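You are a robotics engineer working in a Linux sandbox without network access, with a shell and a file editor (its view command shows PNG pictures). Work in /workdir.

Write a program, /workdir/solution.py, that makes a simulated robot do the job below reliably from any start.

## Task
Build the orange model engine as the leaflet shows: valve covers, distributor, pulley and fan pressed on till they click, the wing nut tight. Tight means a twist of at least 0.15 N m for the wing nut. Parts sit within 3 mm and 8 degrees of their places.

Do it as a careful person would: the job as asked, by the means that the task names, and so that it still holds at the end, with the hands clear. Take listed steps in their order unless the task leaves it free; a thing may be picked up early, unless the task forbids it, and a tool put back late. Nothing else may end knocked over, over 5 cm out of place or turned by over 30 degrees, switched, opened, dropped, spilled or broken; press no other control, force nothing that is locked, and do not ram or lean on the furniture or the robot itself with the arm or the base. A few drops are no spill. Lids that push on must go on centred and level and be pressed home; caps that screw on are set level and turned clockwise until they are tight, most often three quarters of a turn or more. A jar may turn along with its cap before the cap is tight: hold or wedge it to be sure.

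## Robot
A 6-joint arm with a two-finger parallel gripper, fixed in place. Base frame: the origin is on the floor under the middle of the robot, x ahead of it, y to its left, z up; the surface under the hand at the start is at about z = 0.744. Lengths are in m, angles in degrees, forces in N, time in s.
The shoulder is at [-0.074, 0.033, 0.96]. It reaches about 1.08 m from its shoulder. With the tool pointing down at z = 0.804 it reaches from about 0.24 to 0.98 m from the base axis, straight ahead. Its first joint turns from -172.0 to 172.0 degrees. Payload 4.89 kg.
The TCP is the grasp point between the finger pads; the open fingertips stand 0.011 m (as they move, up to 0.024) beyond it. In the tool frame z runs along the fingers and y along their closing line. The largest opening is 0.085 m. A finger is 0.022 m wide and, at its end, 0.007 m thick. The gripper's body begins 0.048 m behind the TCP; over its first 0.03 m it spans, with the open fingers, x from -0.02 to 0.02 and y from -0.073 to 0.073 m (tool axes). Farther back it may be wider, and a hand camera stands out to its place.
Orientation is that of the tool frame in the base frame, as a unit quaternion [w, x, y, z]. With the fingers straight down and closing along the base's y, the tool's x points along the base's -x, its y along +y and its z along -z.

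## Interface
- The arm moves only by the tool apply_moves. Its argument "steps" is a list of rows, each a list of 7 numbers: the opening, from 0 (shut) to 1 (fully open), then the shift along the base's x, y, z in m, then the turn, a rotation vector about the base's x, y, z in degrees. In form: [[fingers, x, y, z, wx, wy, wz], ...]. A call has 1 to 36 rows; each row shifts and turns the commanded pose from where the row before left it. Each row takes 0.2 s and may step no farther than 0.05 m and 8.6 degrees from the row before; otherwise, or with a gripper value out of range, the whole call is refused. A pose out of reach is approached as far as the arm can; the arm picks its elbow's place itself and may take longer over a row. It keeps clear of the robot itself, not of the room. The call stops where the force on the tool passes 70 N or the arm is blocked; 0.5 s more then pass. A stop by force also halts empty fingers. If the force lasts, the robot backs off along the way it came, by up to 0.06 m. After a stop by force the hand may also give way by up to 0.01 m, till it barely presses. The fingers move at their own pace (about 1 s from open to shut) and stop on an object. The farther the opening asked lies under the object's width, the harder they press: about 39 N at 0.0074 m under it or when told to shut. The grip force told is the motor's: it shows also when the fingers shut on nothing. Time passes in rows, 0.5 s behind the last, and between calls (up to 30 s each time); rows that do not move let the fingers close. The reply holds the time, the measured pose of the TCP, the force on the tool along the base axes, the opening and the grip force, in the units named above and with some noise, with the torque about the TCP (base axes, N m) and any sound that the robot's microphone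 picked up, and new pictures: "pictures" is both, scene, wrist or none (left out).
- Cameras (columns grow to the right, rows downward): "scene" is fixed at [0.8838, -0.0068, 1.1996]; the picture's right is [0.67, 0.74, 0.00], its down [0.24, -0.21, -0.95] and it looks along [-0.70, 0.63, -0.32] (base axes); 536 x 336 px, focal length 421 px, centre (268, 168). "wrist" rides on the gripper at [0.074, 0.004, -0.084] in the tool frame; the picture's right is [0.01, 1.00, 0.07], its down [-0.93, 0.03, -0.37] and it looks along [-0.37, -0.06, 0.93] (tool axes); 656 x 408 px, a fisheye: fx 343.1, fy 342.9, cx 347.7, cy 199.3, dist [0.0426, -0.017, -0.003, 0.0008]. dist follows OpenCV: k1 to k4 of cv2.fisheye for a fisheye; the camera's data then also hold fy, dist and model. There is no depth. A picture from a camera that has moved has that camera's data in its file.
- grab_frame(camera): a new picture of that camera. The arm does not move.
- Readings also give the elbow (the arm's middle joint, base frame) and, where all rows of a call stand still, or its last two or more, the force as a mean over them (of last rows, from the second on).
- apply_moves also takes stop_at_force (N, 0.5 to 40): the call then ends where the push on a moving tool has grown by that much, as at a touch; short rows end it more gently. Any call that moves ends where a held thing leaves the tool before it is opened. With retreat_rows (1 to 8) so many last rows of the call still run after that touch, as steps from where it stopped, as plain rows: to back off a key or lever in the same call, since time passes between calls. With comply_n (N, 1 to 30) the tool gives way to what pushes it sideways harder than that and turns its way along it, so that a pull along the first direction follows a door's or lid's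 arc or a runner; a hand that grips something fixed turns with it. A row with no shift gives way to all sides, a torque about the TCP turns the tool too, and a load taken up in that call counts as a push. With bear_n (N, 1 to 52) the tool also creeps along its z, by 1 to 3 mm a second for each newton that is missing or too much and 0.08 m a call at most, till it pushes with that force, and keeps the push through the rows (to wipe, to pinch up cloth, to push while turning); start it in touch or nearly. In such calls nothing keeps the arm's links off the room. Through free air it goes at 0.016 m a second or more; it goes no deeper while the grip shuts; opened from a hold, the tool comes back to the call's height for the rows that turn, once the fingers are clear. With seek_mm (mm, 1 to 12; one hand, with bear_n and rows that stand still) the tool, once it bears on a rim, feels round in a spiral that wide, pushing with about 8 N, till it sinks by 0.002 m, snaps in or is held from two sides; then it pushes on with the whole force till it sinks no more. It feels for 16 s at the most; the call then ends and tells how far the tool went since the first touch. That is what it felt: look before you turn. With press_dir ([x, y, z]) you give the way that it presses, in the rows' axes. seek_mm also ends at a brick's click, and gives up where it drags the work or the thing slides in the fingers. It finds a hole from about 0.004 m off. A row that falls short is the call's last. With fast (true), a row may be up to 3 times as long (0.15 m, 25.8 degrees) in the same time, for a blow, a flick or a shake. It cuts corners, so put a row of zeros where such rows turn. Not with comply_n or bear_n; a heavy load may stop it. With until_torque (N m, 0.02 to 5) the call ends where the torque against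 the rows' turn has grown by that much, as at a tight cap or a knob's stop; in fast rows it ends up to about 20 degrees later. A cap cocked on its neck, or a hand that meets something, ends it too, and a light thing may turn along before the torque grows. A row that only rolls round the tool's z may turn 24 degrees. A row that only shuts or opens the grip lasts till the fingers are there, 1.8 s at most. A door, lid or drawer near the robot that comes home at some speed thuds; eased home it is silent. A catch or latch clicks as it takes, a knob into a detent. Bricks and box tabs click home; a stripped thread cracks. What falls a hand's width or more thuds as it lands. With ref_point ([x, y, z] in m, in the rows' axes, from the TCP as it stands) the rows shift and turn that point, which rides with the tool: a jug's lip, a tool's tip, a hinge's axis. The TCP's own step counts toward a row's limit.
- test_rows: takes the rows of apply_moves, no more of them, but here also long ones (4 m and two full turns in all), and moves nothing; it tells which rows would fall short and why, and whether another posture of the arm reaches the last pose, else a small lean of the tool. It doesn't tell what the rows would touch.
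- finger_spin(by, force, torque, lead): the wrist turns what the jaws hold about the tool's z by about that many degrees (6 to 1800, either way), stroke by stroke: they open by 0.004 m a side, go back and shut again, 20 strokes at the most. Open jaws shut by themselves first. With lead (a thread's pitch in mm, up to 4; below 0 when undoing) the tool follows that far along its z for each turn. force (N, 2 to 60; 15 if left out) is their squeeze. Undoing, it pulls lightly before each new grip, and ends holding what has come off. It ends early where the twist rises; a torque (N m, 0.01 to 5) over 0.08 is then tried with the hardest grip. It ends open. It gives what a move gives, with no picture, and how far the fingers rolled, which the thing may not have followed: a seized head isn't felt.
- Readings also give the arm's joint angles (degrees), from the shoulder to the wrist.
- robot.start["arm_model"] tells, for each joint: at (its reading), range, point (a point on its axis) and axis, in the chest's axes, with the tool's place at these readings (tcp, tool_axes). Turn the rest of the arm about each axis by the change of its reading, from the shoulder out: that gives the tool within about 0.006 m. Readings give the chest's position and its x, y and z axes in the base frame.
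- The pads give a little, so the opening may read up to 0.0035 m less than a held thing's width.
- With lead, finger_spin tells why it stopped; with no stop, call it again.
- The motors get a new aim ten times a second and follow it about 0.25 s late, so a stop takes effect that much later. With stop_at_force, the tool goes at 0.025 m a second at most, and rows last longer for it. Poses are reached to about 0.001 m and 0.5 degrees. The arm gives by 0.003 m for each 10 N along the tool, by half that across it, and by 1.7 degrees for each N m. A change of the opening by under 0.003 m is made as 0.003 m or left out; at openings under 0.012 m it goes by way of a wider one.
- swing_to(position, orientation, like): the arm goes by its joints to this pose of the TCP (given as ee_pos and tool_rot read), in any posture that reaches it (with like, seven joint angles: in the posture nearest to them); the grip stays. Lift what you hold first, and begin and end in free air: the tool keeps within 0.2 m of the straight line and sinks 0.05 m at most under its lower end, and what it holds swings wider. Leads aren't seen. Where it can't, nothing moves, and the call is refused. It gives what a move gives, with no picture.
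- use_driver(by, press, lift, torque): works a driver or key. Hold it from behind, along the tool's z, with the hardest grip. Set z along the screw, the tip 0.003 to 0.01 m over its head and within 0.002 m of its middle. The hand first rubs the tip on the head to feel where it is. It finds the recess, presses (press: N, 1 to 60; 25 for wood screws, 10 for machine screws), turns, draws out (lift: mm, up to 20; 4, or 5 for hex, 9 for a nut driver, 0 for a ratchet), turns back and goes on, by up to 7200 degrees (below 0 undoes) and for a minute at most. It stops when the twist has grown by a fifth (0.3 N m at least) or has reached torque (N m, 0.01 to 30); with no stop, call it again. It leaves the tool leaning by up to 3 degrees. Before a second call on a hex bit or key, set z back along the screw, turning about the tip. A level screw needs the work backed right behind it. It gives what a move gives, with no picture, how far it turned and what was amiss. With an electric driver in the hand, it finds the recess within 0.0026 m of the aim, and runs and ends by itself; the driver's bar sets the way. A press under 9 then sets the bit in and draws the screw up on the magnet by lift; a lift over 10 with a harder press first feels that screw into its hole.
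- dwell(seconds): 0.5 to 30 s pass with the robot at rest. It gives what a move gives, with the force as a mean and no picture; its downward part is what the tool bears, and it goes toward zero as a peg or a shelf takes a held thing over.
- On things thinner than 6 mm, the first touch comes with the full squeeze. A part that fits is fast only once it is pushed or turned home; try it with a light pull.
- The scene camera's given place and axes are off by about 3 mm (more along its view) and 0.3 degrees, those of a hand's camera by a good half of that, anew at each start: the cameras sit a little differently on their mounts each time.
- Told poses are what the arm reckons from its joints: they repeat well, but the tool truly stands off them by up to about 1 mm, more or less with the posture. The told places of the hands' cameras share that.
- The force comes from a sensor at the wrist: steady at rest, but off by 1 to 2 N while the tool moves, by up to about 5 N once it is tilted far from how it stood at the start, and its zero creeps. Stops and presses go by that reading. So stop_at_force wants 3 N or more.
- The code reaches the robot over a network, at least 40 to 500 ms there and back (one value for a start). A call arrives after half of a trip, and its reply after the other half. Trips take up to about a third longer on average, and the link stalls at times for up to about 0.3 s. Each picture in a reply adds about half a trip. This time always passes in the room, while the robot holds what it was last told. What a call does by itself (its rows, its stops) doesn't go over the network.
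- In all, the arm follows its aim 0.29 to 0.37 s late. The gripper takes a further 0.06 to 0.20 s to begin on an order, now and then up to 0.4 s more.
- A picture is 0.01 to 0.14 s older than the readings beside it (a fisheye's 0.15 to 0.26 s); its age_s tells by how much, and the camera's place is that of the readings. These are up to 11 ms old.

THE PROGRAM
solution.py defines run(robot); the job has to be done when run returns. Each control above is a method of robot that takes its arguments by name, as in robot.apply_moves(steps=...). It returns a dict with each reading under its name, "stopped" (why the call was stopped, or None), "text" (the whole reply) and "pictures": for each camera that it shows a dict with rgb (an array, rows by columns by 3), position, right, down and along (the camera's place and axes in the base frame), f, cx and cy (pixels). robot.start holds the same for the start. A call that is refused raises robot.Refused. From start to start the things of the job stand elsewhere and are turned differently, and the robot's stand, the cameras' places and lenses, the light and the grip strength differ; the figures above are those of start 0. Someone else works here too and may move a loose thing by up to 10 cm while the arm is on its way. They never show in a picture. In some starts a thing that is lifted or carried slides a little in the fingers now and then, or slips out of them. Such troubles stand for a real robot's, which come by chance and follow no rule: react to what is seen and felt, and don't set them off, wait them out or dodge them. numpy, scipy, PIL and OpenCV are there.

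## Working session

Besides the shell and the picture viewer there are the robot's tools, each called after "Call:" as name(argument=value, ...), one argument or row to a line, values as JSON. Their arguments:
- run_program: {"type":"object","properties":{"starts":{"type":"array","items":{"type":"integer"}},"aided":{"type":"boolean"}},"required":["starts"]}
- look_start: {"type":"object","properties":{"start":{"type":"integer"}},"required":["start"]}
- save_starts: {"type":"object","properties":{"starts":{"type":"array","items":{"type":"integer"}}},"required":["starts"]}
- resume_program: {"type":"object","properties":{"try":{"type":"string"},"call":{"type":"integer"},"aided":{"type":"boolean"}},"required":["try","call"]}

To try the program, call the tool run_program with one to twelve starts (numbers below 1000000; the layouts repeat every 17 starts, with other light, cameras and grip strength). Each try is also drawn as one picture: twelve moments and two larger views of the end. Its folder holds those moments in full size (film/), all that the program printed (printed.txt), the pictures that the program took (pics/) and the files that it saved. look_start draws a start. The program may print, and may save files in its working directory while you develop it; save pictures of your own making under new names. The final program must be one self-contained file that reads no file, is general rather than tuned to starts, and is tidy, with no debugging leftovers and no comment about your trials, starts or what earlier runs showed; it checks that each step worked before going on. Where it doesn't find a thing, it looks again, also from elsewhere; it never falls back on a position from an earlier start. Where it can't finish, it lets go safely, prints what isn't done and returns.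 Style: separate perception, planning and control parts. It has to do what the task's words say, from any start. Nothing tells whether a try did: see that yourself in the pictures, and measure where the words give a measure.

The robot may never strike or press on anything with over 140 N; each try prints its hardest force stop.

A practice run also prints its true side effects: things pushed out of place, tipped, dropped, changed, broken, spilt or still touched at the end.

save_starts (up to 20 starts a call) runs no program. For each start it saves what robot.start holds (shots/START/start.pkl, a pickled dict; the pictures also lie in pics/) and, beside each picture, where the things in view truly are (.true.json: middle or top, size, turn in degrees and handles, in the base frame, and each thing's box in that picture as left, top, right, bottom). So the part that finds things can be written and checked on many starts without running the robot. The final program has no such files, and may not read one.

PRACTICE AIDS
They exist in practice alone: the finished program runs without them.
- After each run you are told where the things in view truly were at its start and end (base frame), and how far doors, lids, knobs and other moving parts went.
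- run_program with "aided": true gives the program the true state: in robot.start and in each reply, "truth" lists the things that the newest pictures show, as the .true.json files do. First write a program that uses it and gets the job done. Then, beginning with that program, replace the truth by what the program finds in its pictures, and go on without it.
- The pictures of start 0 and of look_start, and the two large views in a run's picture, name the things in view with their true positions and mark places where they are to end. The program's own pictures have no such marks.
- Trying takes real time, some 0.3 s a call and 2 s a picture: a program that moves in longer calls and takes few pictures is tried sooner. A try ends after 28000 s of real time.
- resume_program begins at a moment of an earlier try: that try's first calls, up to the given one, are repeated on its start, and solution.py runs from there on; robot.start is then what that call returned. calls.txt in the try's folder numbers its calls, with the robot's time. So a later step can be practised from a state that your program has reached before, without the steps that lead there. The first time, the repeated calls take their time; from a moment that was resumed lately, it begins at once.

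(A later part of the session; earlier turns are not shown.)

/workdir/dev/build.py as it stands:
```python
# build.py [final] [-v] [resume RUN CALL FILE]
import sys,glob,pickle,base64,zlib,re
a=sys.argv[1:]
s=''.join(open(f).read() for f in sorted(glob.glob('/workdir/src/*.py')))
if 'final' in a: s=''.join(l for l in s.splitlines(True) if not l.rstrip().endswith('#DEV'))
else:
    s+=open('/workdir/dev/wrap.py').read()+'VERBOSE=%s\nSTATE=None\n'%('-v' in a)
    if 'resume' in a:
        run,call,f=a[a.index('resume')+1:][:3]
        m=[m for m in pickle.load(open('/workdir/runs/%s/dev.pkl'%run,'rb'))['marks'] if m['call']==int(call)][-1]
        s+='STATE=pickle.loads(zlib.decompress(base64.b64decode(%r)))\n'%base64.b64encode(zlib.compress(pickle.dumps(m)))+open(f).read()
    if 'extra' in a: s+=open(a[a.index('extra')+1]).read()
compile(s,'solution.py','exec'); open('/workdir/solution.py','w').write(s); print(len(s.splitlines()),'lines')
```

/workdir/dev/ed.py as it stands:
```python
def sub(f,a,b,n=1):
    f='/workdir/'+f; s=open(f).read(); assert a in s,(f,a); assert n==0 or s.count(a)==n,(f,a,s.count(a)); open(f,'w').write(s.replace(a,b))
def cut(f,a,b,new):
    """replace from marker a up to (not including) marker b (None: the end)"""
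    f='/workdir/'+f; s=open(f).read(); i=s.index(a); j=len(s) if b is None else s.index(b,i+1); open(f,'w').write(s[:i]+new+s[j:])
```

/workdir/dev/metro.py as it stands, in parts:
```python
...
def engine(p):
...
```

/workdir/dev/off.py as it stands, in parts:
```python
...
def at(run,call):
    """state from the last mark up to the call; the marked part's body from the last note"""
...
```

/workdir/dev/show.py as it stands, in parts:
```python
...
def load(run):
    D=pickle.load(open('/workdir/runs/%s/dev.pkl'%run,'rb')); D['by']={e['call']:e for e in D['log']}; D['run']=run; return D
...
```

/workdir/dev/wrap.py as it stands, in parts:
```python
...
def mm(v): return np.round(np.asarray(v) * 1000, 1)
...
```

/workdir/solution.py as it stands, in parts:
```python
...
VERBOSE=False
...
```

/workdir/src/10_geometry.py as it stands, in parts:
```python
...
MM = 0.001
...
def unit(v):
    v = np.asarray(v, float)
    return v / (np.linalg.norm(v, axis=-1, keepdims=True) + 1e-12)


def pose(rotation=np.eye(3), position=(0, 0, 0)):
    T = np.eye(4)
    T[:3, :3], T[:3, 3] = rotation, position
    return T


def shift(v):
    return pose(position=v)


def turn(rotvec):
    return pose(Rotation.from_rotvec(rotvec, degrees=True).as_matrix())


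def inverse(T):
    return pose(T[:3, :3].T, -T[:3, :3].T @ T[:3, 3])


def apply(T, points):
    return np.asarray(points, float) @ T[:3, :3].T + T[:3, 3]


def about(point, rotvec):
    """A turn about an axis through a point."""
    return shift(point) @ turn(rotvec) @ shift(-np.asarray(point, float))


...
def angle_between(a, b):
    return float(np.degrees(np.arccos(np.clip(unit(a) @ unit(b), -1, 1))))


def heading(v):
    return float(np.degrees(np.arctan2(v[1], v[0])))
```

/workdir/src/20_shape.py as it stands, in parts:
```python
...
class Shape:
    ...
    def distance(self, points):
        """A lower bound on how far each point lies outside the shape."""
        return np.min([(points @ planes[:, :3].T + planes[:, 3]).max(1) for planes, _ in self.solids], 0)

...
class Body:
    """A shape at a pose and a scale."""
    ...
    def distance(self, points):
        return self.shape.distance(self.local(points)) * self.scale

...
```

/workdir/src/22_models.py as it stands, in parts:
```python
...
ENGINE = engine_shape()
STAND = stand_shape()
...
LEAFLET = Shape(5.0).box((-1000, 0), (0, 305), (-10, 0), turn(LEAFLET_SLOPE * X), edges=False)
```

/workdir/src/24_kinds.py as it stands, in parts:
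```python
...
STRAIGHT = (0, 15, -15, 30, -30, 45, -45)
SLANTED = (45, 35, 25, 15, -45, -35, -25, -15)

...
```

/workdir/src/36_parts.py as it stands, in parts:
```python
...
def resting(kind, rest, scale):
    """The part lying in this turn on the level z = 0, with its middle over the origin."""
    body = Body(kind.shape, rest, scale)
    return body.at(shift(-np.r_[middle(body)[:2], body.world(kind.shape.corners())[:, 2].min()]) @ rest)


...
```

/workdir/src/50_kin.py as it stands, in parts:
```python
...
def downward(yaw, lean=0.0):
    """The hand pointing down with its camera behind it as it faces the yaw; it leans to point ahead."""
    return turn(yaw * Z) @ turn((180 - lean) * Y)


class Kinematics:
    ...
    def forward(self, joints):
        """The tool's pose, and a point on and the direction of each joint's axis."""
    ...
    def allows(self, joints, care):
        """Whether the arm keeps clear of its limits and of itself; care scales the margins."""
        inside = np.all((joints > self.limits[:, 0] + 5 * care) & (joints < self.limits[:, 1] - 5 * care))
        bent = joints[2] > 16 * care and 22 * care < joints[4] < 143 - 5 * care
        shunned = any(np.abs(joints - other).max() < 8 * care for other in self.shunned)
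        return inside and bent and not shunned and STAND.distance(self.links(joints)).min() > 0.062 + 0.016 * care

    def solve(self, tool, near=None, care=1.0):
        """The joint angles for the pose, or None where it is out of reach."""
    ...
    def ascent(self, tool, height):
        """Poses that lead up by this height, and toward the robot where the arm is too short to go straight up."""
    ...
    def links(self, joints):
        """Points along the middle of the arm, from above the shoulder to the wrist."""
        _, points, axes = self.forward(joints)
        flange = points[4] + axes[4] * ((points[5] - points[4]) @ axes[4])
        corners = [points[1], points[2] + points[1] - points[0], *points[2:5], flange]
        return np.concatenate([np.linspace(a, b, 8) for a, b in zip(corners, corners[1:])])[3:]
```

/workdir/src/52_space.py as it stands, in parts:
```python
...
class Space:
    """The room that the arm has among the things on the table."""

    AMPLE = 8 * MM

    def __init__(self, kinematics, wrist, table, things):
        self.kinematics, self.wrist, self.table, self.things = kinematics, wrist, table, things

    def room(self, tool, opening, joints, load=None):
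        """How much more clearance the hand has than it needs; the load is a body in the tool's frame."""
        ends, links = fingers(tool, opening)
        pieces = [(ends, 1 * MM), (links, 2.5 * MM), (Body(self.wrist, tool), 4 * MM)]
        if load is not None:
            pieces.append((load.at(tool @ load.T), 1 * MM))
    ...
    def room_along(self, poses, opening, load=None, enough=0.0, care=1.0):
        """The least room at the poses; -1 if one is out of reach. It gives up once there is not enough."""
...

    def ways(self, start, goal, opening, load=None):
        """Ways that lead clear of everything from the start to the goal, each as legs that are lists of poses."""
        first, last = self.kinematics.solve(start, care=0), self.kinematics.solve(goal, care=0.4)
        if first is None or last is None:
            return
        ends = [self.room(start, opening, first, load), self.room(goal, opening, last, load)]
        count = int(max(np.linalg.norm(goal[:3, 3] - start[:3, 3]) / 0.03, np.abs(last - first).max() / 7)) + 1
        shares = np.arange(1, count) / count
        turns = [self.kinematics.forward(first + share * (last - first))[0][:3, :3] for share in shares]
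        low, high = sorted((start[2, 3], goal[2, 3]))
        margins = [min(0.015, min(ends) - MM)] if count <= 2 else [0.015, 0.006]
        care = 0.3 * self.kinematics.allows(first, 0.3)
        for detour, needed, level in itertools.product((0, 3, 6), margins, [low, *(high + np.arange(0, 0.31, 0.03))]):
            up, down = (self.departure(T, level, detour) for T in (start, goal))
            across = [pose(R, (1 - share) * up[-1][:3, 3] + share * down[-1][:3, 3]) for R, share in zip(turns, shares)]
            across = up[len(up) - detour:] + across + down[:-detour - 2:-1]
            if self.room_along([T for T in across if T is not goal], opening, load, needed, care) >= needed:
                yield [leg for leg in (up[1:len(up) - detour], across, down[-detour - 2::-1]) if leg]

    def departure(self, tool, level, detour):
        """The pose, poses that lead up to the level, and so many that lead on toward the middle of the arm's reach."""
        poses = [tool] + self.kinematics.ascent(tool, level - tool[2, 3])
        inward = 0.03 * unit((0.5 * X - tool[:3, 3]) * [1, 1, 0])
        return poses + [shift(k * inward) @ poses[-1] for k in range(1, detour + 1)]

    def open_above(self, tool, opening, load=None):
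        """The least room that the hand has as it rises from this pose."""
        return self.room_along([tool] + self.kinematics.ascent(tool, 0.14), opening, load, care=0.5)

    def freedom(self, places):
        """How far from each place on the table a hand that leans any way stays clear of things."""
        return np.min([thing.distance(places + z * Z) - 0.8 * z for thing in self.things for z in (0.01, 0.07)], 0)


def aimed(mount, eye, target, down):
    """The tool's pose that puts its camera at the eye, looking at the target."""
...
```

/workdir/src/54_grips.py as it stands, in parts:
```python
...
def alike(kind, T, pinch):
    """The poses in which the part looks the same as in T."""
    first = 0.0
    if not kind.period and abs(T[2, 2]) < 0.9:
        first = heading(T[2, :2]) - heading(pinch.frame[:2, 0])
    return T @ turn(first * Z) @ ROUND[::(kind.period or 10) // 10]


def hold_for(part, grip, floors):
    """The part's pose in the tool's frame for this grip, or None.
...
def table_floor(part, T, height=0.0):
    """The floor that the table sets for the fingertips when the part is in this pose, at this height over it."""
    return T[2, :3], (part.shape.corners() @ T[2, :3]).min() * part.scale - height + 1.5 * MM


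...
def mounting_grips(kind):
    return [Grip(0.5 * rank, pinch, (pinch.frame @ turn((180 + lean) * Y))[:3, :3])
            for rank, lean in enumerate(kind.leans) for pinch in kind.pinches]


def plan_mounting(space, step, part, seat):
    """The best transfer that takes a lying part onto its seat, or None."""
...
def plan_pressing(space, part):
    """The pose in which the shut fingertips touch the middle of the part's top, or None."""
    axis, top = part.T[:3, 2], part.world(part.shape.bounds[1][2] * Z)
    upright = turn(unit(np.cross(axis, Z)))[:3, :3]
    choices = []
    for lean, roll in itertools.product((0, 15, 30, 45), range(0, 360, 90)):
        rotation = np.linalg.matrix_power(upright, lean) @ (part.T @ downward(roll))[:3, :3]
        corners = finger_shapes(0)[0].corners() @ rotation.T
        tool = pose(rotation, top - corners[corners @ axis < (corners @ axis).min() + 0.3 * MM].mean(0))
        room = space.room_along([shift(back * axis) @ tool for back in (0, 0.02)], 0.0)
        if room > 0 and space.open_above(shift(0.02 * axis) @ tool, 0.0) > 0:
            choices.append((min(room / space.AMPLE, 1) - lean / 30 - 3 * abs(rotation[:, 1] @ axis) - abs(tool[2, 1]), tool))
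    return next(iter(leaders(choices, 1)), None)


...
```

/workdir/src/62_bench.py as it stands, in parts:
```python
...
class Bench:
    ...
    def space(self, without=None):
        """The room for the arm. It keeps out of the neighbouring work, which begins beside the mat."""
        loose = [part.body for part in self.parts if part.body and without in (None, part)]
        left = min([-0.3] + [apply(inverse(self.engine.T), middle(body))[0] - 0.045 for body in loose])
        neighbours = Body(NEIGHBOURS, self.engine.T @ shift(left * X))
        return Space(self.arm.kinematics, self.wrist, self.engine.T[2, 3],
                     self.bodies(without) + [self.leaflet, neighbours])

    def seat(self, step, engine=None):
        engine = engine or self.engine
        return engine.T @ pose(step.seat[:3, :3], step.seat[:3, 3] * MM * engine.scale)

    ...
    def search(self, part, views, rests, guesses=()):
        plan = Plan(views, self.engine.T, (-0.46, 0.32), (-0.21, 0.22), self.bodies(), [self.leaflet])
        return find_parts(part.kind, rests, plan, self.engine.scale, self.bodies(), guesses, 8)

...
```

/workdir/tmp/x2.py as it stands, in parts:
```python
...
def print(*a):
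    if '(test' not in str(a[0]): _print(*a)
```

```bash
cd /workdir && cat > tmp/o3.py <<'EOF'
exec(open('/workdir/dev/off.py').read())
import os,re
seen={}
for r in sorted(glob.glob('/workdir/runs/*')):
    if not os.path.exists(r+'/dev.pkl'): continue
    s=int(re.search(r'start(\d+)',r).group(1))
    if s in seen: continue
    try:
        D=pickle.load(open(r+'/dev.pkl','rb')); m=D['marks'][0]
    except Exception as e: continue
    if 'leaflet' not in m: continue
    seen[s]=(r.split('/')[-1],m['engine'][2],m['engine'][3],m['leaflet'][2],m['start']['chest position'])
for s in sorted(seen,key=lambda s:(s%17,s)):
    r,T,sc,L,ch=seen[s]; h=heading(T[:3,3])
    print(s%17,r,'r %.3f head %.0f rel %.0f z %.3f sc %.3f'%(np.hypot(*T[:2,3]),h,(heading(T[:3,1])-h+180)%360-180,T[2,3],sc),'robot in engine frame',apply(inverse(T),[0,0,0])[:2],'leaf',apply(inverse(T),L[:3,3])[:2])
pickle.dump(seen,open('/workdir/tmp/engines.pkl','wb'))
EOF
python tmp/o3.py
```

```text
0 018_start0 r 0.695 head 64 rel 20 z 0.746 sc 1.048 robot in engine frame [-0.24 -0.65] leaf [0.26 0.12]
1 018_start1 r 0.716 head 36 rel 19 z 0.747 sc 0.987 robot in engine frame [-0.23 -0.68] leaf [0.23 0.13]
1 017_start18 r 0.716 head 36 rel 19 z 0.746 sc 0.986 robot in engine frame [-0.23 -0.68] leaf [0.34 0.13]
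1 027_start35 r 0.716 head 36 rel 19 z 0.746 sc 0.987 robot in engine frame [-0.23 -0.68] leaf [0.23 0.13]
2 018_start2 r 0.786 head 38 rel 15 z 0.745 sc 1.078 robot in engine frame [-0.2  -0.76] leaf [0.28 0.14]
2 027_start36 r 0.785 head 38 rel 15 z 0.743 sc 1.078 robot in engine frame [-0.2  -0.76] leaf [0.27 0.14]
3 014_start3 r 0.639 head 63 rel 16 z 0.737 sc 0.947 robot in engine frame [-0.17 -0.62] leaf [0.22 0.14]
3 017_start20 r 0.639 head 63 rel 16 z 0.737 sc 0.947 robot in engine frame [-0.17 -0.61] leaf [0.21 0.14]
4 018_start4 r 0.815 head -6 rel 20 z 0.749 sc 1.073 robot in engine frame [-0.28 -0.77] leaf [0.21 0.14]
4 027_start55 r 0.813 head -6 rel 20 z 0.748 sc 1.072 robot in engine frame [-0.28 -0.76] leaf [0.21 0.14]
5 018_start5 r 0.680 head 34 rel 13 z 0.748 sc 1.026 robot in engine frame [-0.16 -0.66] leaf [0.17 0.13]
5 027_start39 r 0.680 head 34 rel 14 z 0.748 sc 1.026 robot in engine frame [-0.16 -0.66] leaf [0.17 0.13]
6 014_start6 r 0.794 head 59 rel 24 z 0.747 sc 1.051 robot in engine frame [-0.32 -0.73] leaf [0.21 0.13]
7 019_start7 r 0.724 head 43 rel 16 z 0.734 sc 1.054 robot in engine frame [-0.2 -0.7] leaf [0.21 0.13]
7 017_start24 r 0.725 head 43 rel 16 z 0.734 sc 1.056 robot in engine frame [-0.2 -0.7] leaf [0.21 0.13]
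8 014_start8 r 0.666 head 76 rel 26 z 0.738 sc 0.953 robot in engine frame [-0.29 -0.6 ] leaf [0.23 0.13]
8 017_start25 r 0.666 head 76 rel 26 z 0.738 sc 0.953 robot in engine frame [-0.29 -0.6 ] leaf [0.23 0.13]
8 027_start42 r 0.667 head 76 rel 26 z 0.737 sc 0.953 robot in engine frame [-0.29 -0.6 ] leaf [0.23 0.13]
9 014_start9 r 0.700 head 27 rel 12 z 0.736 sc 1.026 robot in engine frame [-0.15 -0.68] leaf [0.16 0.13]
10 019_start10 r 0.811 head 57 rel 20 z 0.739 sc 0.959 robot in engine frame [-0.28 -0.76] leaf [0.21 0.14]
11 019_start11 r 0.665 head 40 rel 14 z 0.738 sc 1.065 robot in engine frame [-0.17 -0.64] leaf [0.21 0.14]
12 010_start12 r 0.672 head 62 rel 19 z 0.750 sc 1.084 robot in engine frame [-0.22 -0.63] leaf [0.2  0.13]
12 017_start29 r 0.672 head 62 rel 19 z 0.749 sc 1.083 robot in engine frame [-0.22 -0.63] leaf [0.2  0.13]
13 019_start13 r 0.657 head -70 rel 26 z 0.743 sc 0.924 robot in engine frame [-0.29 -0.59] leaf [0.21 0.14]
13 026_start30 r 0.657 head -70 rel 26 z 0.742 sc 0.924 robot in engine frame [-0.29 -0.59] leaf [0.21 0.14]
13 027_start47 r 0.658 head -70 rel 26 z 0.742 sc 0.924 robot in engine frame [-0.29 -0.59] leaf [0.22 0.14]
14 014_start14 r 0.638 head 72 rel 22 z 0.744 sc 0.925 robot in engine frame [-0.23 -0.59] leaf [0.21 0.14]
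14 017_start31 r 0.639 head 72 rel 22 z 0.745 sc 0.925 robot in engine frame [-0.24 -0.59] leaf [0.22 0.14]
15 014_start15 r 0.786 head 32 rel 19 z 0.735 sc 1.009 robot in engine frame [-0.26 -0.74] leaf [0.21 0.14]
16 019_start16 r 0.803 head 28 rel 24 z 0.739 sc 0.971 robot in engine frame [-0.33 -0.73] leaf [0.22 0.14]
```

```bash
cd /workdir && cat > tmp/o4.py <<'EOF'
exec(open('/workdir/dev/off.py').read())
f,b,arm,part=at('027_start47',306)
K=arm.kinematics
for idx in (4,5):
    part=b.parts[idx]; kind=part.kind
    if idx==5: b.parts[4].body=b.parts[4].body.at(b.seat(b.parts[4].step))
    sp=b.space(part); seat=b.seat(part.step)
    for lean in (25,35,45,52,60,68,-35,-45,-52,-60,-68):
        best={}
        for g in mounting_grips(kind._replace(leans=(lean,))):
            hold=hold_for(part.body,g,[table_floor(part.body,part.body.T),(Z,part.kind.bare*MM*part.body.scale)])
            if hold is None: continue
            for T in alike(part.kind,seat,g.pinch):
                if T[2,:3]@g.rotation[:,2]>=0.05: continue
                tool=T@inverse(hold); j=K.solve(tool,care=0)
                if j is None or not 22<j[4]<138: continue
                w=g.pinch.width*MM*part.body.scale
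                r=min(sp.room(tool,w,j),sp.room(tool,w+0.006,j))
                d=b.engine.T[:3,:3].T@-tool[:3,2]; az=round(np.degrees(np.arctan2(d[0],d[2])))
                def st(a):
                    jj=K.solve(shift(a)@tool,care=0); return round(1000*STAND.distance(K.links(jj)).min()) if jj is not None else -1
                s=[st(0*Z),st(0.025*T[:3,2]),st(-0.025*tool[:3,2])]
                if r>0 and min(s)>58: best[az]='%d:%.1f%s'%(az,1000*r,s)
        print(kind.name,lean,' '.join(best[k] for k in sorted(best)))
EOF
python tmp/o4.py
```

```text
pulley 25 
pulley 35 -20:1.9[62, 65, 68] -10:1.9[80, 67, 61]
pulley 45 -30:1.9[77, 78, 93] -20:2.2[93, 77, 74]
pulley 52 -30:0.8[100, 101, 100] -20:2.3[93, 78, 80] -10:2.0[78, 65, 69]
pulley 60 -20:0.4[101, 89, 94] -10:1.9[87, 78, 83] 0:2.2[78, 69, 74] 10:1.9[71, 62, 65]
pulley 68 -20:0.4[111, 101, 107] -10:2.1[99, 90, 97] 0:2.6[90, 81, 86] 10:2.1[81, 74, 77] 20:0.4[73, 66, 70]
pulley -35 -20:2.0[61, 65, 69] -10:2.4[78, 67, 62]
pulley -45 -30:1.9[77, 78, 93] -20:2.2[93, 77, 74]
pulley -52 -30:0.8[100, 101, 100] -20:2.3[93, 78, 80] -10:2.0[78, 65, 69]
pulley -60 -20:0.4[101, 89, 94] -10:1.9[87, 78, 83] 0:2.2[78, 69, 74] 10:1.9[71, 62, 65]
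pulley -68 -20:0.4[111, 101, 107] -10:2.1[99, 90, 97] 0:2.6[90, 81, 86] 10:2.1[81, 74, 77] 20:0.4[73, 66, 70]
fan 25 
fan 35 90:5.5[70, 60, 66]
fan 45 -45:5.3[67, 68, 79] -30:5.4[83, 65, 65] 90:5.1[90, 81, 89]
fan 52 -45:4.9[85, 86, 99] -30:5.0[88, 73, 76] 75:5.1[73, 61, 69] 90:5.0[105, 96, 106]
fan 60 -45:5.3[104, 104, 119] -30:5.3[98, 87, 96] -15:5.6[83, 72, 79] 0:5.9[70, 60, 67] 75:5.3[90, 79, 88] 90:5.4[123, 113, 124]
fan 68 -45:5.9[121, 120, 137] -30:6.0[113, 103, 112] -15:6.7[96, 87, 95] 0:6.0[83, 73, 79] 15:6.0[69, 63, 68] 60:5.9[77, 64, 73] 75:5.9[109, 97, 109] 90:6.1[123, 127, 118]
fan -35 90:5.5[70, 60, 66]
fan -45 -45:5.3[67, 68, 79] -30:5.4[83, 65, 65] 90:5.1[90, 81, 89]
fan -52 -45:4.9[85, 86, 99] -30:5.0[88, 73, 76] 75:5.1[73, 61, 69] 90:5.0[105, 96, 106]
fan -60 -45:5.3[104, 104, 119] -30:5.3[98, 87, 96] -15:5.6[83, 72, 79] 0:5.9[70, 60, 67] 75:5.3[90, 79, 88] 90:5.4[123, 113, 124]
fan -68 -45:5.9[121, 120, 137] -30:6.0[113, 103, 112] -15:6.7[96, 87, 95] 0:6.0[83, 73, 79] 15:6.0[69, 63, 68] 60:5.9[77, 64, 73] 75:5.9[109, 97, 109] 90:6.1[123, 127, 118]
```

```bash
cd /workdir && cat dev/ed.py && python - <<'EOF'
exec(open('/workdir/dev/ed.py').read())
sub('24_kinds',"SLANTED = (45, 35, 25, 15, -45, -35, -25, -15)","SLANTED = (45, 35, 55, 25, 65, -45, -35, -55, -25, -65)")
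sub('54_grips','''    upright = turn(unit(np.cross(axis, Z)))[:3, :3]
    choices = []
    for lean, roll in itertools.product((0, 15, 30, 45), range(0, 360, 90)):
        rotation = np.linalg.matrix_power(upright, lean) @ (part.T @ downward(roll))[:3, :3]
''','''    uphill = heading(part.T[2, :2]) if axis[2] < 0.99 else 0
    slants = [(0, 0), *itertools.product((15, 30, 45, 58), (0, 20, -20, 40, -40, 80, -80))]
    choices = []
    for (lean, aside), roll in itertools.product(slants, range(0, 360, 90)):
        if choices and (aside, roll) == (0, 0) and max(merit for merit, _ in choices) > 1 - lean / 30:
            break
        rotation = (part.T @ turn((uphill + aside) * Z) @ turn(lean * Y) @ downward(roll))[:3, :3]
''')
EOF
cat > tmp/sweep.py <<'EOF'
exec(open('/workdir/dev/off.py').read()); VERBOSE=False
f,b,arm,part=at('027_start47',306)
E0=b.engine; L0=inverse(E0.T)@b.leaflet.T
def test(h,r,rel,sc,z,steps=range(9)):
    E=Body(ENGINE,shift(r*turn(h*Z)[:3,0]+z*Z)@turn((h+rel-90)*Z),sc); b.engine=E; b.leaflet=Body(LEAFLET,E.T@L0)
    for p in b.parts: p.body=None; p.mounted=False
    out=[]
    for i,p in enumerate(b.parts):
        seat=b.seat(p.step)
        if i in steps:
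            res='NONE'
            for spot in ((0.15,-0.08,0),(-0.15,-0.08,0)):
                ly=resting(p.kind,p.kind.rests[0],sc); pl=apply(E.T,spot)
                p.body=ly.at(shift(pl)@turn((heading(pl)+(180 if i==1 else 0))*Z)@ly.T)
                t=plan_mounting(b.space(p),p.step,p.body,seat)
                if t:
                    load=p.body.at(t.hold); p.body=None
                    goal=t.target.part@shift(((p.step.peg+5)*MM*sc+0.01)*Z)@inverse(t.hold)
                    w=next(b.space().ways(shift(t.source.away)@t.source.tool,goal,t.width,load),None)
                    res='%d/%.1f%s'%(np.sign(t.hold[0,2])*angle_between(t.hold[:3,2],-Z),t.target.cost,'' if w else 'NOWAY'); break
            out.append(p.kind.name.split()[-1][:3]+':'+res)
        p.body=Body(p.kind.shape,seat,sc); p.mounted=True
        if i in steps and p.step.fixing=='click':
            t=plan_pressing(b.space(p),p.body); out[-1]+=' NOPRESS' if t is None else ' p%d'%round(angle_between(t[:3,2],-seat[:3,2]))
    print(h,r,rel,sc,' '.join(out),flush=True)
exec(sys.argv[1])
EOF
time python tmp/sweep.py "
test(-70,.658,26,.924,.742)
test(60,.7,20,1,.742)"
```

```text
def sub(f,a,b,n=1):
    f='/workdir/'+f; s=open(f).read(); assert a in s,(f,a); assert n==0 or s.count(a)==n,(f,a,s.count(a)); open(f,'w').write(s.replace(a,b))
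def cut(f,a,b,new):
    """replace from marker a up to (not including) marker b (None: the end)"""
    f='/workdir/'+f; s=open(f).read(); i=s.index(a); j=len(s) if b is None else s.index(b,i+1); open(f,'w').write(s[:i]+new+s[j:])
-70 0.658 26 0.924 man:0/1.8 dis:60/1.7 p0 cov:0/2.7 p0 cov:0/2.8 p0 pul:NONE NOPRESS fan:NONE NOPRESS car:0/0.3 cle:0/0.0 nut:0/2.3
60 0.7 20 1 man:0/1.6 dis:60/1.4 p0 cov:0/2.2 p0 cov:0/2.3 p0 pul:45/1.7 p30 fan:45/1.1 p30 car:0/0.2 cle:0/0.0 nut:0/2.1Traceback (most recent call last):
  File "<stdin>", line 2, in <module>
  File "<string>", line 2, in sub
FileNotFoundError: [Errno 2] No such file or directory: '/workdir/24_kinds'

real	0m23.450s
user	0m23.364s
sys	0m0.098s
```

```bash
cd /workdir && python - <<'EOF'
exec(open('/workdir/dev/ed.py').read())
sub('src/24_kinds.py',"SLANTED = (45, 35, 25, 15, -45, -35, -25, -15)","SLANTED = (45, 35, 55, 25, 65, -45, -35, -55, -25, -65)")
sub('src/54_grips.py','''    upright = turn(unit(np.cross(axis, Z)))[:3, :3]
    choices = []
    for lean, roll in itertools.product((0, 15, 30, 45), range(0, 360, 90)):
        rotation = np.linalg.matrix_power(upright, lean) @ (part.T @ downward(roll))[:3, :3]
''','''    uphill = heading(part.T[2, :2]) if axis[2] < 0.99 else 0
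    slants = [(0, 0), *itertools.product((15, 30, 45, 58), (0, 20, -20, 40, -40, 80, -80))]
    choices = []
    for (lean, aside), roll in itertools.product(slants, range(0, 360, 90)):
        if any(merit > 1 - lean / 30 for merit, _ in choices):
            break
        rotation = (part.T @ turn((uphill + aside) * Z) @ turn(lean * Y) @ downward(roll))[:3, :3]
''')
EOF
time python tmp/sweep.py "
test(-70,.658,26,.924,.742)
test(60,.7,20,1,.742)
for h in (-78,-60,-45,-25,0,25,78):
  for r,rel,sc in ((.63,11,1.08),(.63,27,.92),(.83,11,.92),(.83,27,1.08)): test(h,r,rel,sc,.735,(1,2,3,4,5,8))"
```

```text
-70 0.658 26 0.924 man:0/1.8 dis:60/1.7 p0 cov:0/2.7 p0 cov:0/2.8 p0 pul:55/2.3 p58 fan:55/1.1NOWAY p58 car:0/0.3 cle:0/0.0 nut:0/2.3
60 0.7 20 1 man:0/1.6 dis:60/1.4 p0 cov:0/2.2 p0 cov:0/2.3 p0 pul:45/1.7 p30 fan:45/1.1 p30 car:0/0.2 cle:0/0.0 nut:0/2.1
-78 0.63 11 1.08 dis:-45/0.9 p0 cov:15/2.2 p15 cov:15/2.4 p0 pul:55/2.6 p58 fan:55/0.9 p58 nut:0/2.2
-78 0.63 27 0.92 dis:60/2.9 p0 cov:15/2.7 p0 cov:15/3.0 p0 pul:NONE NOPRESS fan:NONE NOPRESS nut:0/2.3
-78 0.83 11 0.92 dis:60/1.7 p0 cov:15/3.3 p15 cov:0/2.8 p0 pul:45/1.5 p30 fan:45/0.6 p30 nut:0/2.3
-78 0.83 27 1.08 dis:60/1.3 p0 cov:30/3.2 p30 cov:0/2.2 p0 pul:45/2.3 p45 fan:45/1.1 p45 nut:0/2.2
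-60 0.63 11 1.08 dis:60/1.2 p0 cov:0/2.1 p0 cov:0/2.3 p0 pul:45/1.4 p45 fan:45/1.0 p45 nut:0/2.2
-60 0.63 27 0.92 dis:60/1.8 p0 cov:0/2.7 p0 cov:0/2.8 p0 pul:45/2.1 p45 fan:45/1.3 p58 nut:0/2.3
-60 0.83 11 0.92 dis:60/1.7 p0 cov:0/2.8 p0 cov:0/2.8 p0 pul:45/1.5 p30 fan:45/0.6 p30 nut:0/2.3
-60 0.83 27 1.08 dis:60/1.3 p0 cov:15/2.7 p15 cov:0/2.2 p0 pul:45/1.5 p30 fan:45/0.7 p30 nut:0/2.2
-45 0.63 11 1.08 dis:60/1.2 p0 cov:0/2.1 p0 cov:0/2.3 p0 pul:45/1.4 p45 fan:45/1.6 p45 nut:0/2.2
-45 0.63 27 0.92 dis:60/1.8 p0 cov:0/2.7 p0 cov:0/2.8 p0 pul:45/1.8 p30 fan:45/1.3 p30 nut:0/2.3
-45 0.83 11 0.92 dis:60/1.7 p0 cov:0/2.8 p0 cov:0/2.8 p0 pul:45/1.5 p30 fan:45/1.1 p30 nut:0/2.3
-45 0.83 27 1.08 dis:60/1.3 p0 cov:15/2.7 p15 cov:0/2.2 p0 pul:45/1.5 p30 fan:45/0.7 p30 nut:0/2.2
-25 0.63 11 1.08 dis:60/1.2 p0 cov:0/2.1 p0 cov:0/2.3 p0 pul:45/1.4 p45 fan:45/1.6 p45 nut:0/2.2
-25 0.63 27 0.92 dis:60/1.8 p0 cov:0/2.7 p0 cov:0/2.8 p0 pul:45/1.8 p30 fan:45/1.7 p30 nut:0/2.3
-25 0.83 11 0.92 dis:60/1.7 p0 cov:0/2.8 p0 cov:0/2.9 p0 pul:45/1.5 p30 fan:45/1.1 p30 nut:0/2.3
-25 0.83 27 1.08 dis:60/1.3 p0 cov:15/2.7 p15 cov:0/2.2 p0 pul:45/1.5 p30 fan:45/0.7 p30 nut:0/2.2
0 0.63 11 1.08 dis:60/1.1 p0 cov:0/2.1 p0 cov:0/2.3 p0 pul:45/1.4 p58 fan:45/1.6 p58 nut:0/2.2
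0 0.63 27 0.92 dis:60/1.8 p0 cov:0/2.7 p0 cov:0/2.8 p0 pul:45/1.7 p30 fan:45/1.7 p30 nut:0/2.3
0 0.83 11 0.92 dis:60/1.7 p0 cov:0/2.8 p0 cov:0/2.9 p0 pul:45/1.4 p30 fan:45/1.1 p30 nut:0/2.3
0 0.83 27 1.08 dis:60/1.3 p0 cov:15/2.7 p15 cov:0/2.2 p0 pul:45/1.5 p30 fan:45/1.1 p30 nut:0/2.2
25 0.63 11 1.08 dis:60/1.1 p0 cov:0/2.1 p0 cov:0/2.3 p0 pul:45/1.4 p45 fan:45/1.6 p58 nut:0/2.2
25 0.63 27 0.92 dis:60/1.7 p0 cov:0/2.7 p0 cov:0/2.8 p0 pul:45/1.7 p30 fan:45/1.7 p30 nut:0/2.3
25 0.83 11 0.92 dis:60/1.7 p0 cov:0/2.8 p0 cov:0/2.9 p0 pul:45/1.4 p30 fan:45/1.1 p30 nut:0/2.3
25 0.83 27 1.08 dis:60/1.3 p0 cov:15/2.7 p15 cov:0/2.2 p0 pul:45/1.4 p30 fan:45/1.1 p30 nut:0/2.2
78 0.63 11 1.08 dis:60/1.1 p0 cov:0/2.2 p0 cov:0/2.3 p0 pul:45/1.3 p45 fan:45/1.0 p45 nut:0/2.2
78 0.63 27 0.92 dis:60/1.7 p0 cov:0/2.7 p0 cov:0/2.8 p0 pul:45/1.6 p30 fan:45/1.2 p30 nut:0/2.3
78 0.83 11 0.92 dis:60/1.7 p0 cov:0/2.8 p0 cov:0/2.9 p0 pul:45/1.4 p30 fan:45/1.1 p30 nut:0/2.3
78 0.83 27 1.08 dis:60/1.2 p0 cov:15/2.8 p15 cov:0/2.2 p0 pul:45/1.4 p30 fan:45/0.6 p30 nut:0/2.2
real	3m16.076s
user	3m14.919s
sys	0m0.181s
```

```bash
cd /workdir && cat > tmp/o5.py <<'EOF'
exec(open('/workdir/dev/off.py').read()); VERBOSE=False
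f,b,arm,part=at('027_start47',306); K=arm.kinematics
b.parts[4].body=b.parts[4].body.at(b.seat(b.parts[4].step))
p=b.parts[5]; sc=b.engine.scale; E=b.engine; body0=p.body
for spot in (None,(0.15,-0.08,0),(-0.15,-0.08,0),(0.08,-0.11,0)):
    ly=resting(p.kind,p.kind.rests[0],sc)
    p.body=ly.at(shift(apply(E.T,spot))@ly.T) if spot else body0
    t=plan_mounting(b.space(p),p.step,p.body,b.seat(p.step))
    if not t: print(spot,None); continue
    load=p.body.at(t.hold); p.body=None
    goal=t.target.part@shift(((p.step.peg+5)*MM*sc+0.01)*Z)@inverse(t.hold); st=shift(t.source.away)@t.source.tool
    w=next(b.space().ways(st,goal,t.width,load),None)
    j0,j1=K.solve(st,care=0),K.solve(goal,care=0)
    print(spot,round(t.source.cost,1),np.round(j0),np.round(j1),bool(w))
    if not w:
        for s in np.linspace(0,1,11):
            j=j0+s*(j1-j0); T=K.forward(j)[0]
            T2=pose(T[:3,:3],(1-s)*st[:3,3]+s*goal[:3,3]); T2[2,3]=goal[2,3]+0.12; j2=K.solve(T2,care=0)
            print('  ',mm(STAND.distance(K.links(j)).min()),mm(b.space().room(T,t.width,j,load)),np.round(T[:3,3],2),'|',np.round(j2),mm(STAND.distance(K.links(j2)).min()))
EOF
python tmp/o5.py
```

```text
None None
(0.15, -0.08, 0) 0.5 [-106.   72.   26.   44.   79.    8.] [-104.   30.  142.  214.   73.  -63.] True
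(-0.15, -0.08, 0) 0.5 [-70.  46.  78.  72. 110. -15.] [-100.   40.  143.  237.   82.  -66.] True
(0.08, -0.11, 0) 0.5 [-105.   57.   56.   59.   78.    8.] [-104.   30.  142.  214.   73.  -63.] True
```

```bash
cd /workdir && cat > tmp/o5.py <<'EOF'
import sys; sys.argv=['', 'pass']
exec(open('/workdir/tmp/sweep.py').read()); K=arm.kinematics
_w=Space.ways
def ways(self,st,goal,width,load=None):
    w=next(_w(self,st,goal,width,load),None)
    if not w:
        j0,j1=K.solve(st,care=0),K.solve(goal,care=0); print(np.round(j0),np.round(j1),K.solve(goal,care=.4))
        for s in np.linspace(0,1,11):
            j=j0+s*(j1-j0); T=K.forward(j)[0]
            T2=pose(T[:3,:3],(1-s)*st[:3,3]+s*goal[:3,3]); T2[2,3]=goal[2,3]+0.12; j2=K.solve(T2,j,care=0)
            print('  ',mm(STAND.distance(K.links(j)).min()),mm(self.room(T,width,j,load)),np.round(T[:3,3],2),'|',np.round(j2),mm(STAND.distance(K.links(j2)).min()),mm(self.room(T2,width,j2,load)))
    else: yield w
Space.ways=ways
test(-70,.658,26,.924,.742,(5,))
EOF
python tmp/o5.py
```

```text
[-112.   60.   50.   61.   63.   20.] [-103.   30.  142.  214.   73.  -63.] [-103.39   29.89  142.25  214.4    73.43  -62.61]
   119.9 26.0 [ 0.05 -0.68  0.82] | [-112.   55.   41.   45.   63.   20.] 130.3 26.0
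   128.2 -3.1 [ 0.06 -0.68  0.78] | [-111.   45.   55.   60.   65.   12.] 96.7 26.0
   134.4 -31.2 [ 0.06 -0.69  0.75] | [-110.   37.   68.   73.   66.    4.] 70.6 26.0
   124.6 -51.9 [ 0.07 -0.68  0.74] | [-110.   30.   79.   87.   67.   -5.] 59.0 26.0
   116.8 -64.0 [ 0.07 -0.68  0.72] | [-109.   24.   89.  100.   68.  -13.] 62.8 26.0
   108.8 -65.5 [ 0.08 -0.67  0.72] | [-108.   18.   99.  113.   69.  -22.] 65.1 26.0
   99.9 -58.8 [ 0.09 -0.65  0.73] | [-107.   13.  108.  126.   69.  -30.] 66.2 26.0
   92.8 -42.4 [ 0.1  -0.63  0.74] | [-106.    9.  117.  140.   70.  -38.] 67.8 26.0
   87.1 -17.4 [ 0.12 -0.6   0.77] | [-106.    6.  125.  155.   71.  -46.] 73.2 26.0
   82.3 5.1 [ 0.13 -0.57  0.8 ] | [-105.    5.  133.  170.   72.  -55.] 75.6 26.0
   81.0 13.6 [ 0.14 -0.53  0.84] | [-103.    6.  140.  188.   73.  -63.] 78.6 26.0
-70 0.658 26 0.924 fan:55/1.1NOWAY p58
```

```bash
cd /workdir && python - <<'EOF'
exec(open('/workdir/dev/ed.py').read())
cut('src/52_space.py','    def ways(self','    def open_above(','''    def ways(self, start, goal, opening, load=None):
        """Ways that lead clear of everything from the start to the goal, each as legs that are lists of poses."""
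        first, last = self.kinematics.solve(start, care=0), self.kinematics.solve(goal, care=0.4)
        if first is None or last is None:
            return
        tightest = min(self.room(start, opening, first, load), self.room(goal, opening, last, load))
        margins = [min(0.015, tightest - MM)] if len(self.crossing(start, goal)) <= 1 else [0.015, 0.006]
        low, high = sorted((start[2, 3], goal[2, 3]))
        care = 0.3 * self.kinematics.allows(first, 0.3)
        for detour, needed, level in itertools.product(self.DETOURS, margins, [low, *(high + np.arange(0, 0.31, 0.03))]):
            up, down = ([T] + self.kinematics.ascent(T, level - T[2, 3]) for T in (start, goal))
            out, back = (self.detour(T, *detour) for T in (up[-1], down[-1]))
            between = self.crossing(out[-1], back[-1])
            if between is not None:
                across = out[1:] + between + back[::-1]
                if self.room_along([T for T in across if T is not goal], opening, load, needed, care) >= needed:
                    yield [leg for leg in (up[1:], across, down[-2::-1]) if leg]

    def detour(self, tool, count, inward, around):
        """The pose, and steps from it toward the middle of the arm's reach: straight inward, or around the base."""
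        step = shift(inward * unit((0.5 * X - tool[:3, 3]) * [1, 1, 0]))
        step = step @ about(self.kinematics.points[0], -around * np.sign(tool[1, 3]) * Z)
        return [tool] + [np.linalg.matrix_power(step, k) @ tool for k in range(1, count + 1)]

    def crossing(self, start, goal):
        """The poses on the line between two, turned as the joints would turn them; None if one is out of reach."""
        first, last = (self.kinematics.solve(T, care=0) for T in (start, goal))
        if first is None or last is None:
            return None
        line = goal[:3, 3] - start[:3, 3]
        count = int(max(np.linalg.norm(line) / 0.03, np.abs(last - first).max() / 7)) + 1
        return [pose(self.kinematics.forward(first + share * (last - first))[0][:3, :3], start[:3, 3] + share * line)
                for share in np.arange(1, count) / count]

''')
sub('src/52_space.py','''    AMPLE = 8 * MM
''','''    AMPLE = 8 * MM
    DETOURS = [(0, 0, 0), (3, 0.03, 0), (5, 0, 2.5), (6, 0.03, 0), (10, 0, 2.5)]
''')
EOF
python - <<'EOF'
print([1][-2::-1], [1,2][-2::-1], [1,2,3][-2::-1])
EOF
time python tmp/sweep.py "
test(-70,.658,26,.924,.742)
test(60,.7,20,1,.742)
for h in (-76,-72,-66):
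  for r,rel,sc in ((.64,14,1.08),(.64,26,.92),(.68,22,1),(.73,26,1.08)): test(h,r,rel,sc,.735,(4,5))"
```

```text
[] [1] [2, 1]
-70 0.658 26 0.924 man:0/1.8 dis:60/1.7 p0 cov:0/2.7 p0 cov:0/2.8 p0 pul:55/2.3 p58 fan:55/1.1 p58 car:0/0.3 cle:0/0.0 nut:0/2.3
60 0.7 20 1 man:0/1.6 dis:60/1.4 p0 cov:0/2.2 p0 cov:0/2.3 p0 pul:45/1.7 p30 fan:45/1.1 p30 car:0/0.2 cle:0/0.0 nut:0/2.1
-76 0.64 14 1.08 pul:55/2.6 p58 fan:55/0.9 p58
-76 0.64 26 0.92 pul:NONE p58 fan:55/1.4 NOPRESS
-76 0.68 22 1 pul:55/2.3 p58 fan:55/1.0 p58
-76 0.73 26 1.08 pul:45/2.8 p58 fan:55/1.6 p58
-72 0.64 14 1.08 pul:45/2.2 p58 fan:55/0.9 p58
-72 0.64 26 0.92 pul:NONE p58 fan:55/1.4 p58
-72 0.68 22 1 pul:55/2.3 p58 fan:55/1.0 p58
-72 0.73 26 1.08 pul:45/2.3 p45 fan:55/1.0 p45
-66 0.64 14 1.08 pul:45/1.7 p58 fan:45/1.1 p45
-66 0.64 26 0.92 pul:55/2.0 p58 fan:55/1.1 p58
-66 0.68 22 1 pul:45/1.9 p58 fan:45/1.2 p45
-66 0.73 26 1.08 pul:45/1.5 p45 fan:45/1.2 p45
real	1m27.511s
user	1m27.185s
sys	0m0.090s
```

```bash
cd /workdir && grep MARK runs/027_start47/notes.txt | head -14 | tr '\n' ';'; python dev/build.py
```

```text
25 MARK 0;25 MARK 1;49 MARK 1;72 MARK 3;79 MARK 1;103 MARK 1;127 MARK 3;143 MARK 1;165 MARK 3;190 MARK 1;212 MARK 3;228 MARK 1;252 MARK 1;272 MARK 1;2206 lines
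```

Call:
run_program(
  starts=[47,44,45,50],
  aided=true,
)

```text
start 47: the program ran to its end; ended at 1701 s after 655 calls; force stops 0; side effects: none; picture: runs/028_start47/film.png
truly, at the start (base frame, m): intake manifold middle [0.072, -0.663, 0.752], turned 95.0 degrees; carburetor middle [0.048, -0.735, 0.752], turned 55.0 degrees; round air cleaner middle [0.097, -0.789, 0.75], turned -36.0 degrees; distributor middle [0.249, -0.515, 0.751], turned 161.0 degrees; finned valve cover middle [0.144, -0.467, 0.75], turned -48.0 degrees; finned valve cover middle [0.165, -0.739, 0.75], turned -134.0 degrees; crank pulley middle [0.299, -0.658, 0.749], turned -90.0 degrees; cooling fan middle [0.331, -0.546, 0.754], turned 22.0 degrees; wing nut middle [0.235, -0.436, 0.749], turned 92.0 degrees; model engine leaflet middle [0.391, -0.781, 0.873], turned -134.0 degrees; boxed car middle [0.473, -0.324, 0.755], turned -50.0 degrees
truly, at the end (base frame, m): intake manifold middle [0.227, -0.624, 0.848], turned -134.0 degrees; carburetor middle [0.227, -0.624, 0.863], turned 46.0 degrees; round air cleaner middle [0.228, -0.624, 0.881], turned -10.0 degrees; distributor middle [0.194, -0.591, 0.854], turned -60.0 degrees; finned valve cover middle [0.193, -0.649, 0.84], turned 46.0 degrees; finned valve cover middle [0.251, -0.589, 0.84], turned -134.0 degrees; crank pulley middle [0.18, -0.578, 0.794], turned -134.0 degrees; cooling fan middle [0.17, -0.568, 0.823], turned -134.0 degrees; wing nut middle [0.228, -0.624, 0.896], turned -154.0 degrees; model engine leaflet middle [0.391, -0.781, 0.873], turned -134.0 degrees
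truly, parts that move: flat teal box right side turns from 90 (shut) to 0 (open) degrees: 0 at the start, 0 to 0 on the way, 0 at the end; flat teal box right front ear turns from 90 (shut) to 0 (open) degrees: -0 at the start, -0 to -0 on the way, -0 at the end; flat teal box right back ear turns from 90 (shut) to 0 (open) degrees: 0 at the start, 0 to 0 on the way, 0 at the end; flat teal box right lid wing turns from 90 (shut) to 0 (open) degrees: 0 at the start, 0 to 0 on the way, 0 at the end; flat teal box front wall turns from 90 (shut) to 0 (open) degrees: -0 at the start, -0 to -0 on the way, -0 at the end; flat teal box wall top turns from 90 (shut) to 0 (open) degrees: -0 at the start, -0 to -0 on the way, -0 at the end; flat teal box inner wall turns from 90 (shut) to 0 (open) degrees: 0 at the start, 0 to 0 on the way, 0 at the end
distributor: it slipped out of the fingers
pulley: it slipped out of the fingers
carburetor: it slipped out of the fingers
The engine is built.
calls 655 real 1947s cpu 306s

start 44: the program ran to its end; ended at 1302 s after 516 calls; force stops 0; side effects: none; picture: runs/028_start44/film.png
truly, at the start (base frame, m): intake manifold middle [0.483, 0.572, 0.75], turned -56.0 degrees; carburetor middle [0.616, 0.526, 0.751], turned 28.0 degrees; round air cleaner middle [0.588, 0.599, 0.749], turned 47.0 degrees; distributor middle [0.406, 0.788, 0.749], turned 11.0 degrees; finned valve cover middle [0.313, 0.591, 0.748], turned 18.0 degrees; finned valve cover middle [0.341, 0.728, 0.748], turned 12.0 degrees; crank pulley middle [0.581, 0.704, 0.747], turned 43.0 degrees; cooling fan middle [0.533, 0.534, 0.753], turned 155.0 degrees; wing nut middle [0.127, 0.623, 0.746], turned 140.0 degrees
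truly, at the end (base frame, m): intake manifold middle [0.441, 0.69, 0.85], turned -12.0 degrees; carburetor middle [0.442, 0.69, 0.866], turned -12.0 degrees; round air cleaner middle [0.441, 0.689, 0.885], turned 68.0 degrees; distributor middle [0.43, 0.642, 0.856], turned 110.0 degrees; finned valve cover middle [0.397, 0.691, 0.842], turned -13.0 degrees; finned valve cover middle [0.482, 0.672, 0.842], turned 167.0 degrees; crank pulley middle [0.426, 0.622, 0.794], turned 167.0 degrees; cooling fan middle [0.423, 0.608, 0.825], turned -13.0 degrees; wing nut middle [0.441, 0.689, 0.9], turned -34.0 degrees; model engine leaflet middle [0.49, 0.91, 0.872], turned -13.0 degrees
truly, parts that move: flat teal box right side turns from 90 (shut) to 0 (open) degrees: 0 at the start, 0 to 0 on the way, 0 at the end; flat teal box right front ear turns from 90 (shut) to 0 (open) degrees: -0 at the start, -0 to -0 on the way, -0 at the end; flat teal box right back ear turns from 90 (shut) to 0 (open) degrees: 0 at the start, 0 to 0 on the way, 0 at the end; flat teal box right lid wing turns from 90 (shut) to 0 (open) degrees: 0 at the start, 0 to 0 on the way, 0 at the end; flat teal box front wall turns from 90 (shut) to 0 (open) degrees: -0 at the start, -0 to -0 on the way, -0 at the end; flat teal box wall top turns from 90 (shut) to 0 (open) degrees: -0 at the start, -0 to -0 on the way, -0 at the end; flat teal box inner wall turns from 90 (shut) to 0 (open) degrees: 0 at the start, 0 to 0 on the way, 0 at the end; flat teal box back wall turns from 90 (shut) to 0 (open) degrees: -0 at the start, -0 to -0 on the way, -0 at the end
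The engine is built.
calls 516 real 1510s cpu 174s

start 45: the program ran to its end; ended at 1184 s after 458 calls; force stops 0; side effects: none; picture: runs/028_start45/film.png
truly, at the start (base frame, m): intake manifold middle [0.658, 0.243, 0.749], turned -147.0 degrees; carburetor middle [0.36, 0.46, 0.75], turned 163.0 degrees; round air cleaner middle [0.537, 0.251, 0.747], turned -55.0 degrees; distributor middle [0.615, 0.339, 0.748], turned -118.0 degrees; finned valve cover middle [0.424, 0.554, 0.747], turned -15.0 degrees; finned valve cover middle [0.312, 0.585, 0.747], turned 173.0 degrees; crank pulley middle [0.339, 0.368, 0.746], turned -128.0 degrees; cooling fan middle [0.703, 0.389, 0.752], turned -133.0 degrees; wing nut middle [0.8, 0.415, 0.745], turned -172.0 degrees; boxed car middle [0.198, 0.626, 0.75], turned 15.0 degrees; flat teal box right front ear middle [0.066, 0.646, 0.738], turned to -0.0 degrees (shut 90.0, open 0.0); flat teal box right side middle [0.12, 0.721, 0.738], turned to 0.0 degrees (shut 90.0, open 0.0); flat teal box inner wall middle [-0.041, 0.666, 0.738], turned to 0.0 degrees (shut 90.0, open 0.0); flat teal box wall top middle [-0.027, 0.685, 0.738], turned to -0.0 degrees (shut 90.0, open 0.0); flat teal box front wall middle [-0.012, 0.706, 0.738], turned to -0.0 degrees (shut 90.0, open 0.0)
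truly, at the end (base frame, m): intake manifold middle [0.518, 0.431, 0.86], turned -35.0 degrees; carburetor middle [0.517, 0.431, 0.878], turned 147.0 degrees; round air cleaner middle [0.518, 0.432, 0.898], turned 107.0 degrees; distributor middle [0.486, 0.388, 0.867], turned -147.0 degrees; finned valve cover middle [0.552, 0.396, 0.851], turned -36.0 degrees; finned valve cover middle [0.474, 0.453, 0.851], turned -36.0 degrees; crank pulley middle [0.473, 0.369, 0.798], turned 144.0 degrees; cooling fan middle [0.463, 0.356, 0.832], turned -36.0 degrees; wing nut middle [0.518, 0.431, 0.915], turned 17.0 degrees; model engine leaflet middle [0.65, 0.614, 0.869], turned -36.0 degrees
truly, parts that move: flat teal box right front ear turns from 90 (shut) to 0 (open) degrees: -0 at the start, -0 to -0 on the way, -0 at the end; flat teal box right side turns from 90 (shut) to 0 (open) degrees: 0 at the start, 0 to 0 on the way, 0 at the end; flat teal box inner wall turns from 90 (shut) to 0 (open) degrees: 0 at the start, 0 to 0 on the way, 0 at the end; flat teal box wall top turns from 90 (shut) to 0 (open) degrees: -0 at the start, -0 to -0 on the way, -0 at the end; flat teal box front wall turns from 90 (shut) to 0 (open) degrees: -0 at the start, -0 to -0 on the way, -0 at the end; flat teal box right back ear turns from 90 (shut) to 0 (open) degrees: 0 at the start, 0 to 0 on the way, 0 at the end; flat teal box right lid wing turns from 90 (shut) to 0 (open) degrees: 0 at the start, 0 to 0 on the way, 0 at the end
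The engine is built.
calls 458 real 1454s cpu 165s

start 50: the program ran to its end; ended at 1076 s after 448 calls; force stops 0; side effects: none; picture: runs/028_start50/film.png
truly, at the start (base frame, m): intake manifold middle [0.912, 0.265, 0.75], turned 91.0 degrees; carburetor middle [0.603, 0.399, 0.75], turned 109.0 degrees; round air cleaner middle [0.539, 0.326, 0.748], turned 11.0 degrees; distributor middle [0.884, 0.331, 0.748], turned -106.0 degrees; finned valve cover middle [0.531, 0.532, 0.747], turned 42.0 degrees; finned valve cover middle [0.817, 0.347, 0.747], turned -53.0 degrees; crank pulley middle [0.466, 0.502, 0.746], turned 118.0 degrees; cooling fan middle [0.776, 0.27, 0.752], turned 65.0 degrees; wing nut middle [0.62, 0.488, 0.747], turned -143.0 degrees; flat teal box inner wall middle [0.161, 0.64, 0.739], turned to 0.0 degrees (shut 90.0, open 0.0); flat teal box wall top middle [0.176, 0.659, 0.739], turned to -0.0 degrees (shut 90.0, open 0.0); flat teal box front wall middle [0.191, 0.679, 0.739], turned to -0.0 degrees (shut 90.0, open 0.0); flat teal box right front ear middle [0.268, 0.617, 0.739], turned to -0.0 degrees (shut 90.0, open 0.0); flat teal box left front ear middle [0.113, 0.738, 0.739], turned to -0.0 degrees (shut 90.0, open 0.0)
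truly, at the end (base frame, m): intake manifold middle [0.711, 0.387, 0.851], turned 142.0 degrees; carburetor middle [0.712, 0.387, 0.867], turned 142.0 degrees; round air cleaner middle [0.712, 0.387, 0.885], turned 23.0 degrees; distributor middle [0.681, 0.348, 0.857], turned -177.0 degrees; finned valve cover middle [0.741, 0.354, 0.843], turned -38.0 degrees; finned valve cover middle [0.672, 0.408, 0.843], turned 142.0 degrees; crank pulley middle [0.669, 0.332, 0.794], turned 142.0 degrees; cooling fan middle [0.66, 0.32, 0.825], turned 142.0 degrees; wing nut middle [0.712, 0.387, 0.901], turned 123.0 degrees; model engine leaflet middle [0.85, 0.565, 0.871], turned -38.0 degrees
truly, parts that move: flat teal box inner wall turns from 90 (shut) to 0 (open) degrees: 0 at the start, 0 to 0 on the way, 0 at the end; flat teal box wall top turns from 90 (shut) to 0 (open) degrees: -0 at the start, -0 to -0 on the way, -0 at the end; flat teal box front wall turns from 90 (shut) to 0 (open) degrees: -0 at the start, -0 to -0 on the way, -0 at the end; flat teal box right front ear turns from 90 (shut) to 0 (open) degrees: -0 at the start, -0 to -0 on the way, -0 at the end; flat teal box left front ear turns from 90 (shut) to 0 (open) degrees: -0 at the start, -0 to -0 on the way, -0 at the end; flat teal box right side turns from 90 (shut) to 0 (open) degrees: 0 at the start, 0 to 0 on the way, 0 at the end; flat teal box right back ear turns from 90 (shut) to 0 (open) degrees: 0 at the start, 0 to 0 on the way, 0 at the end; flat teal box right lid wing turns from 90 (shut) to 0 (open) degrees: 0 at the start, 0 to 0 on the way, 0 at the end
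The engine is built.
calls 448 real 1266s cpu 155s
```

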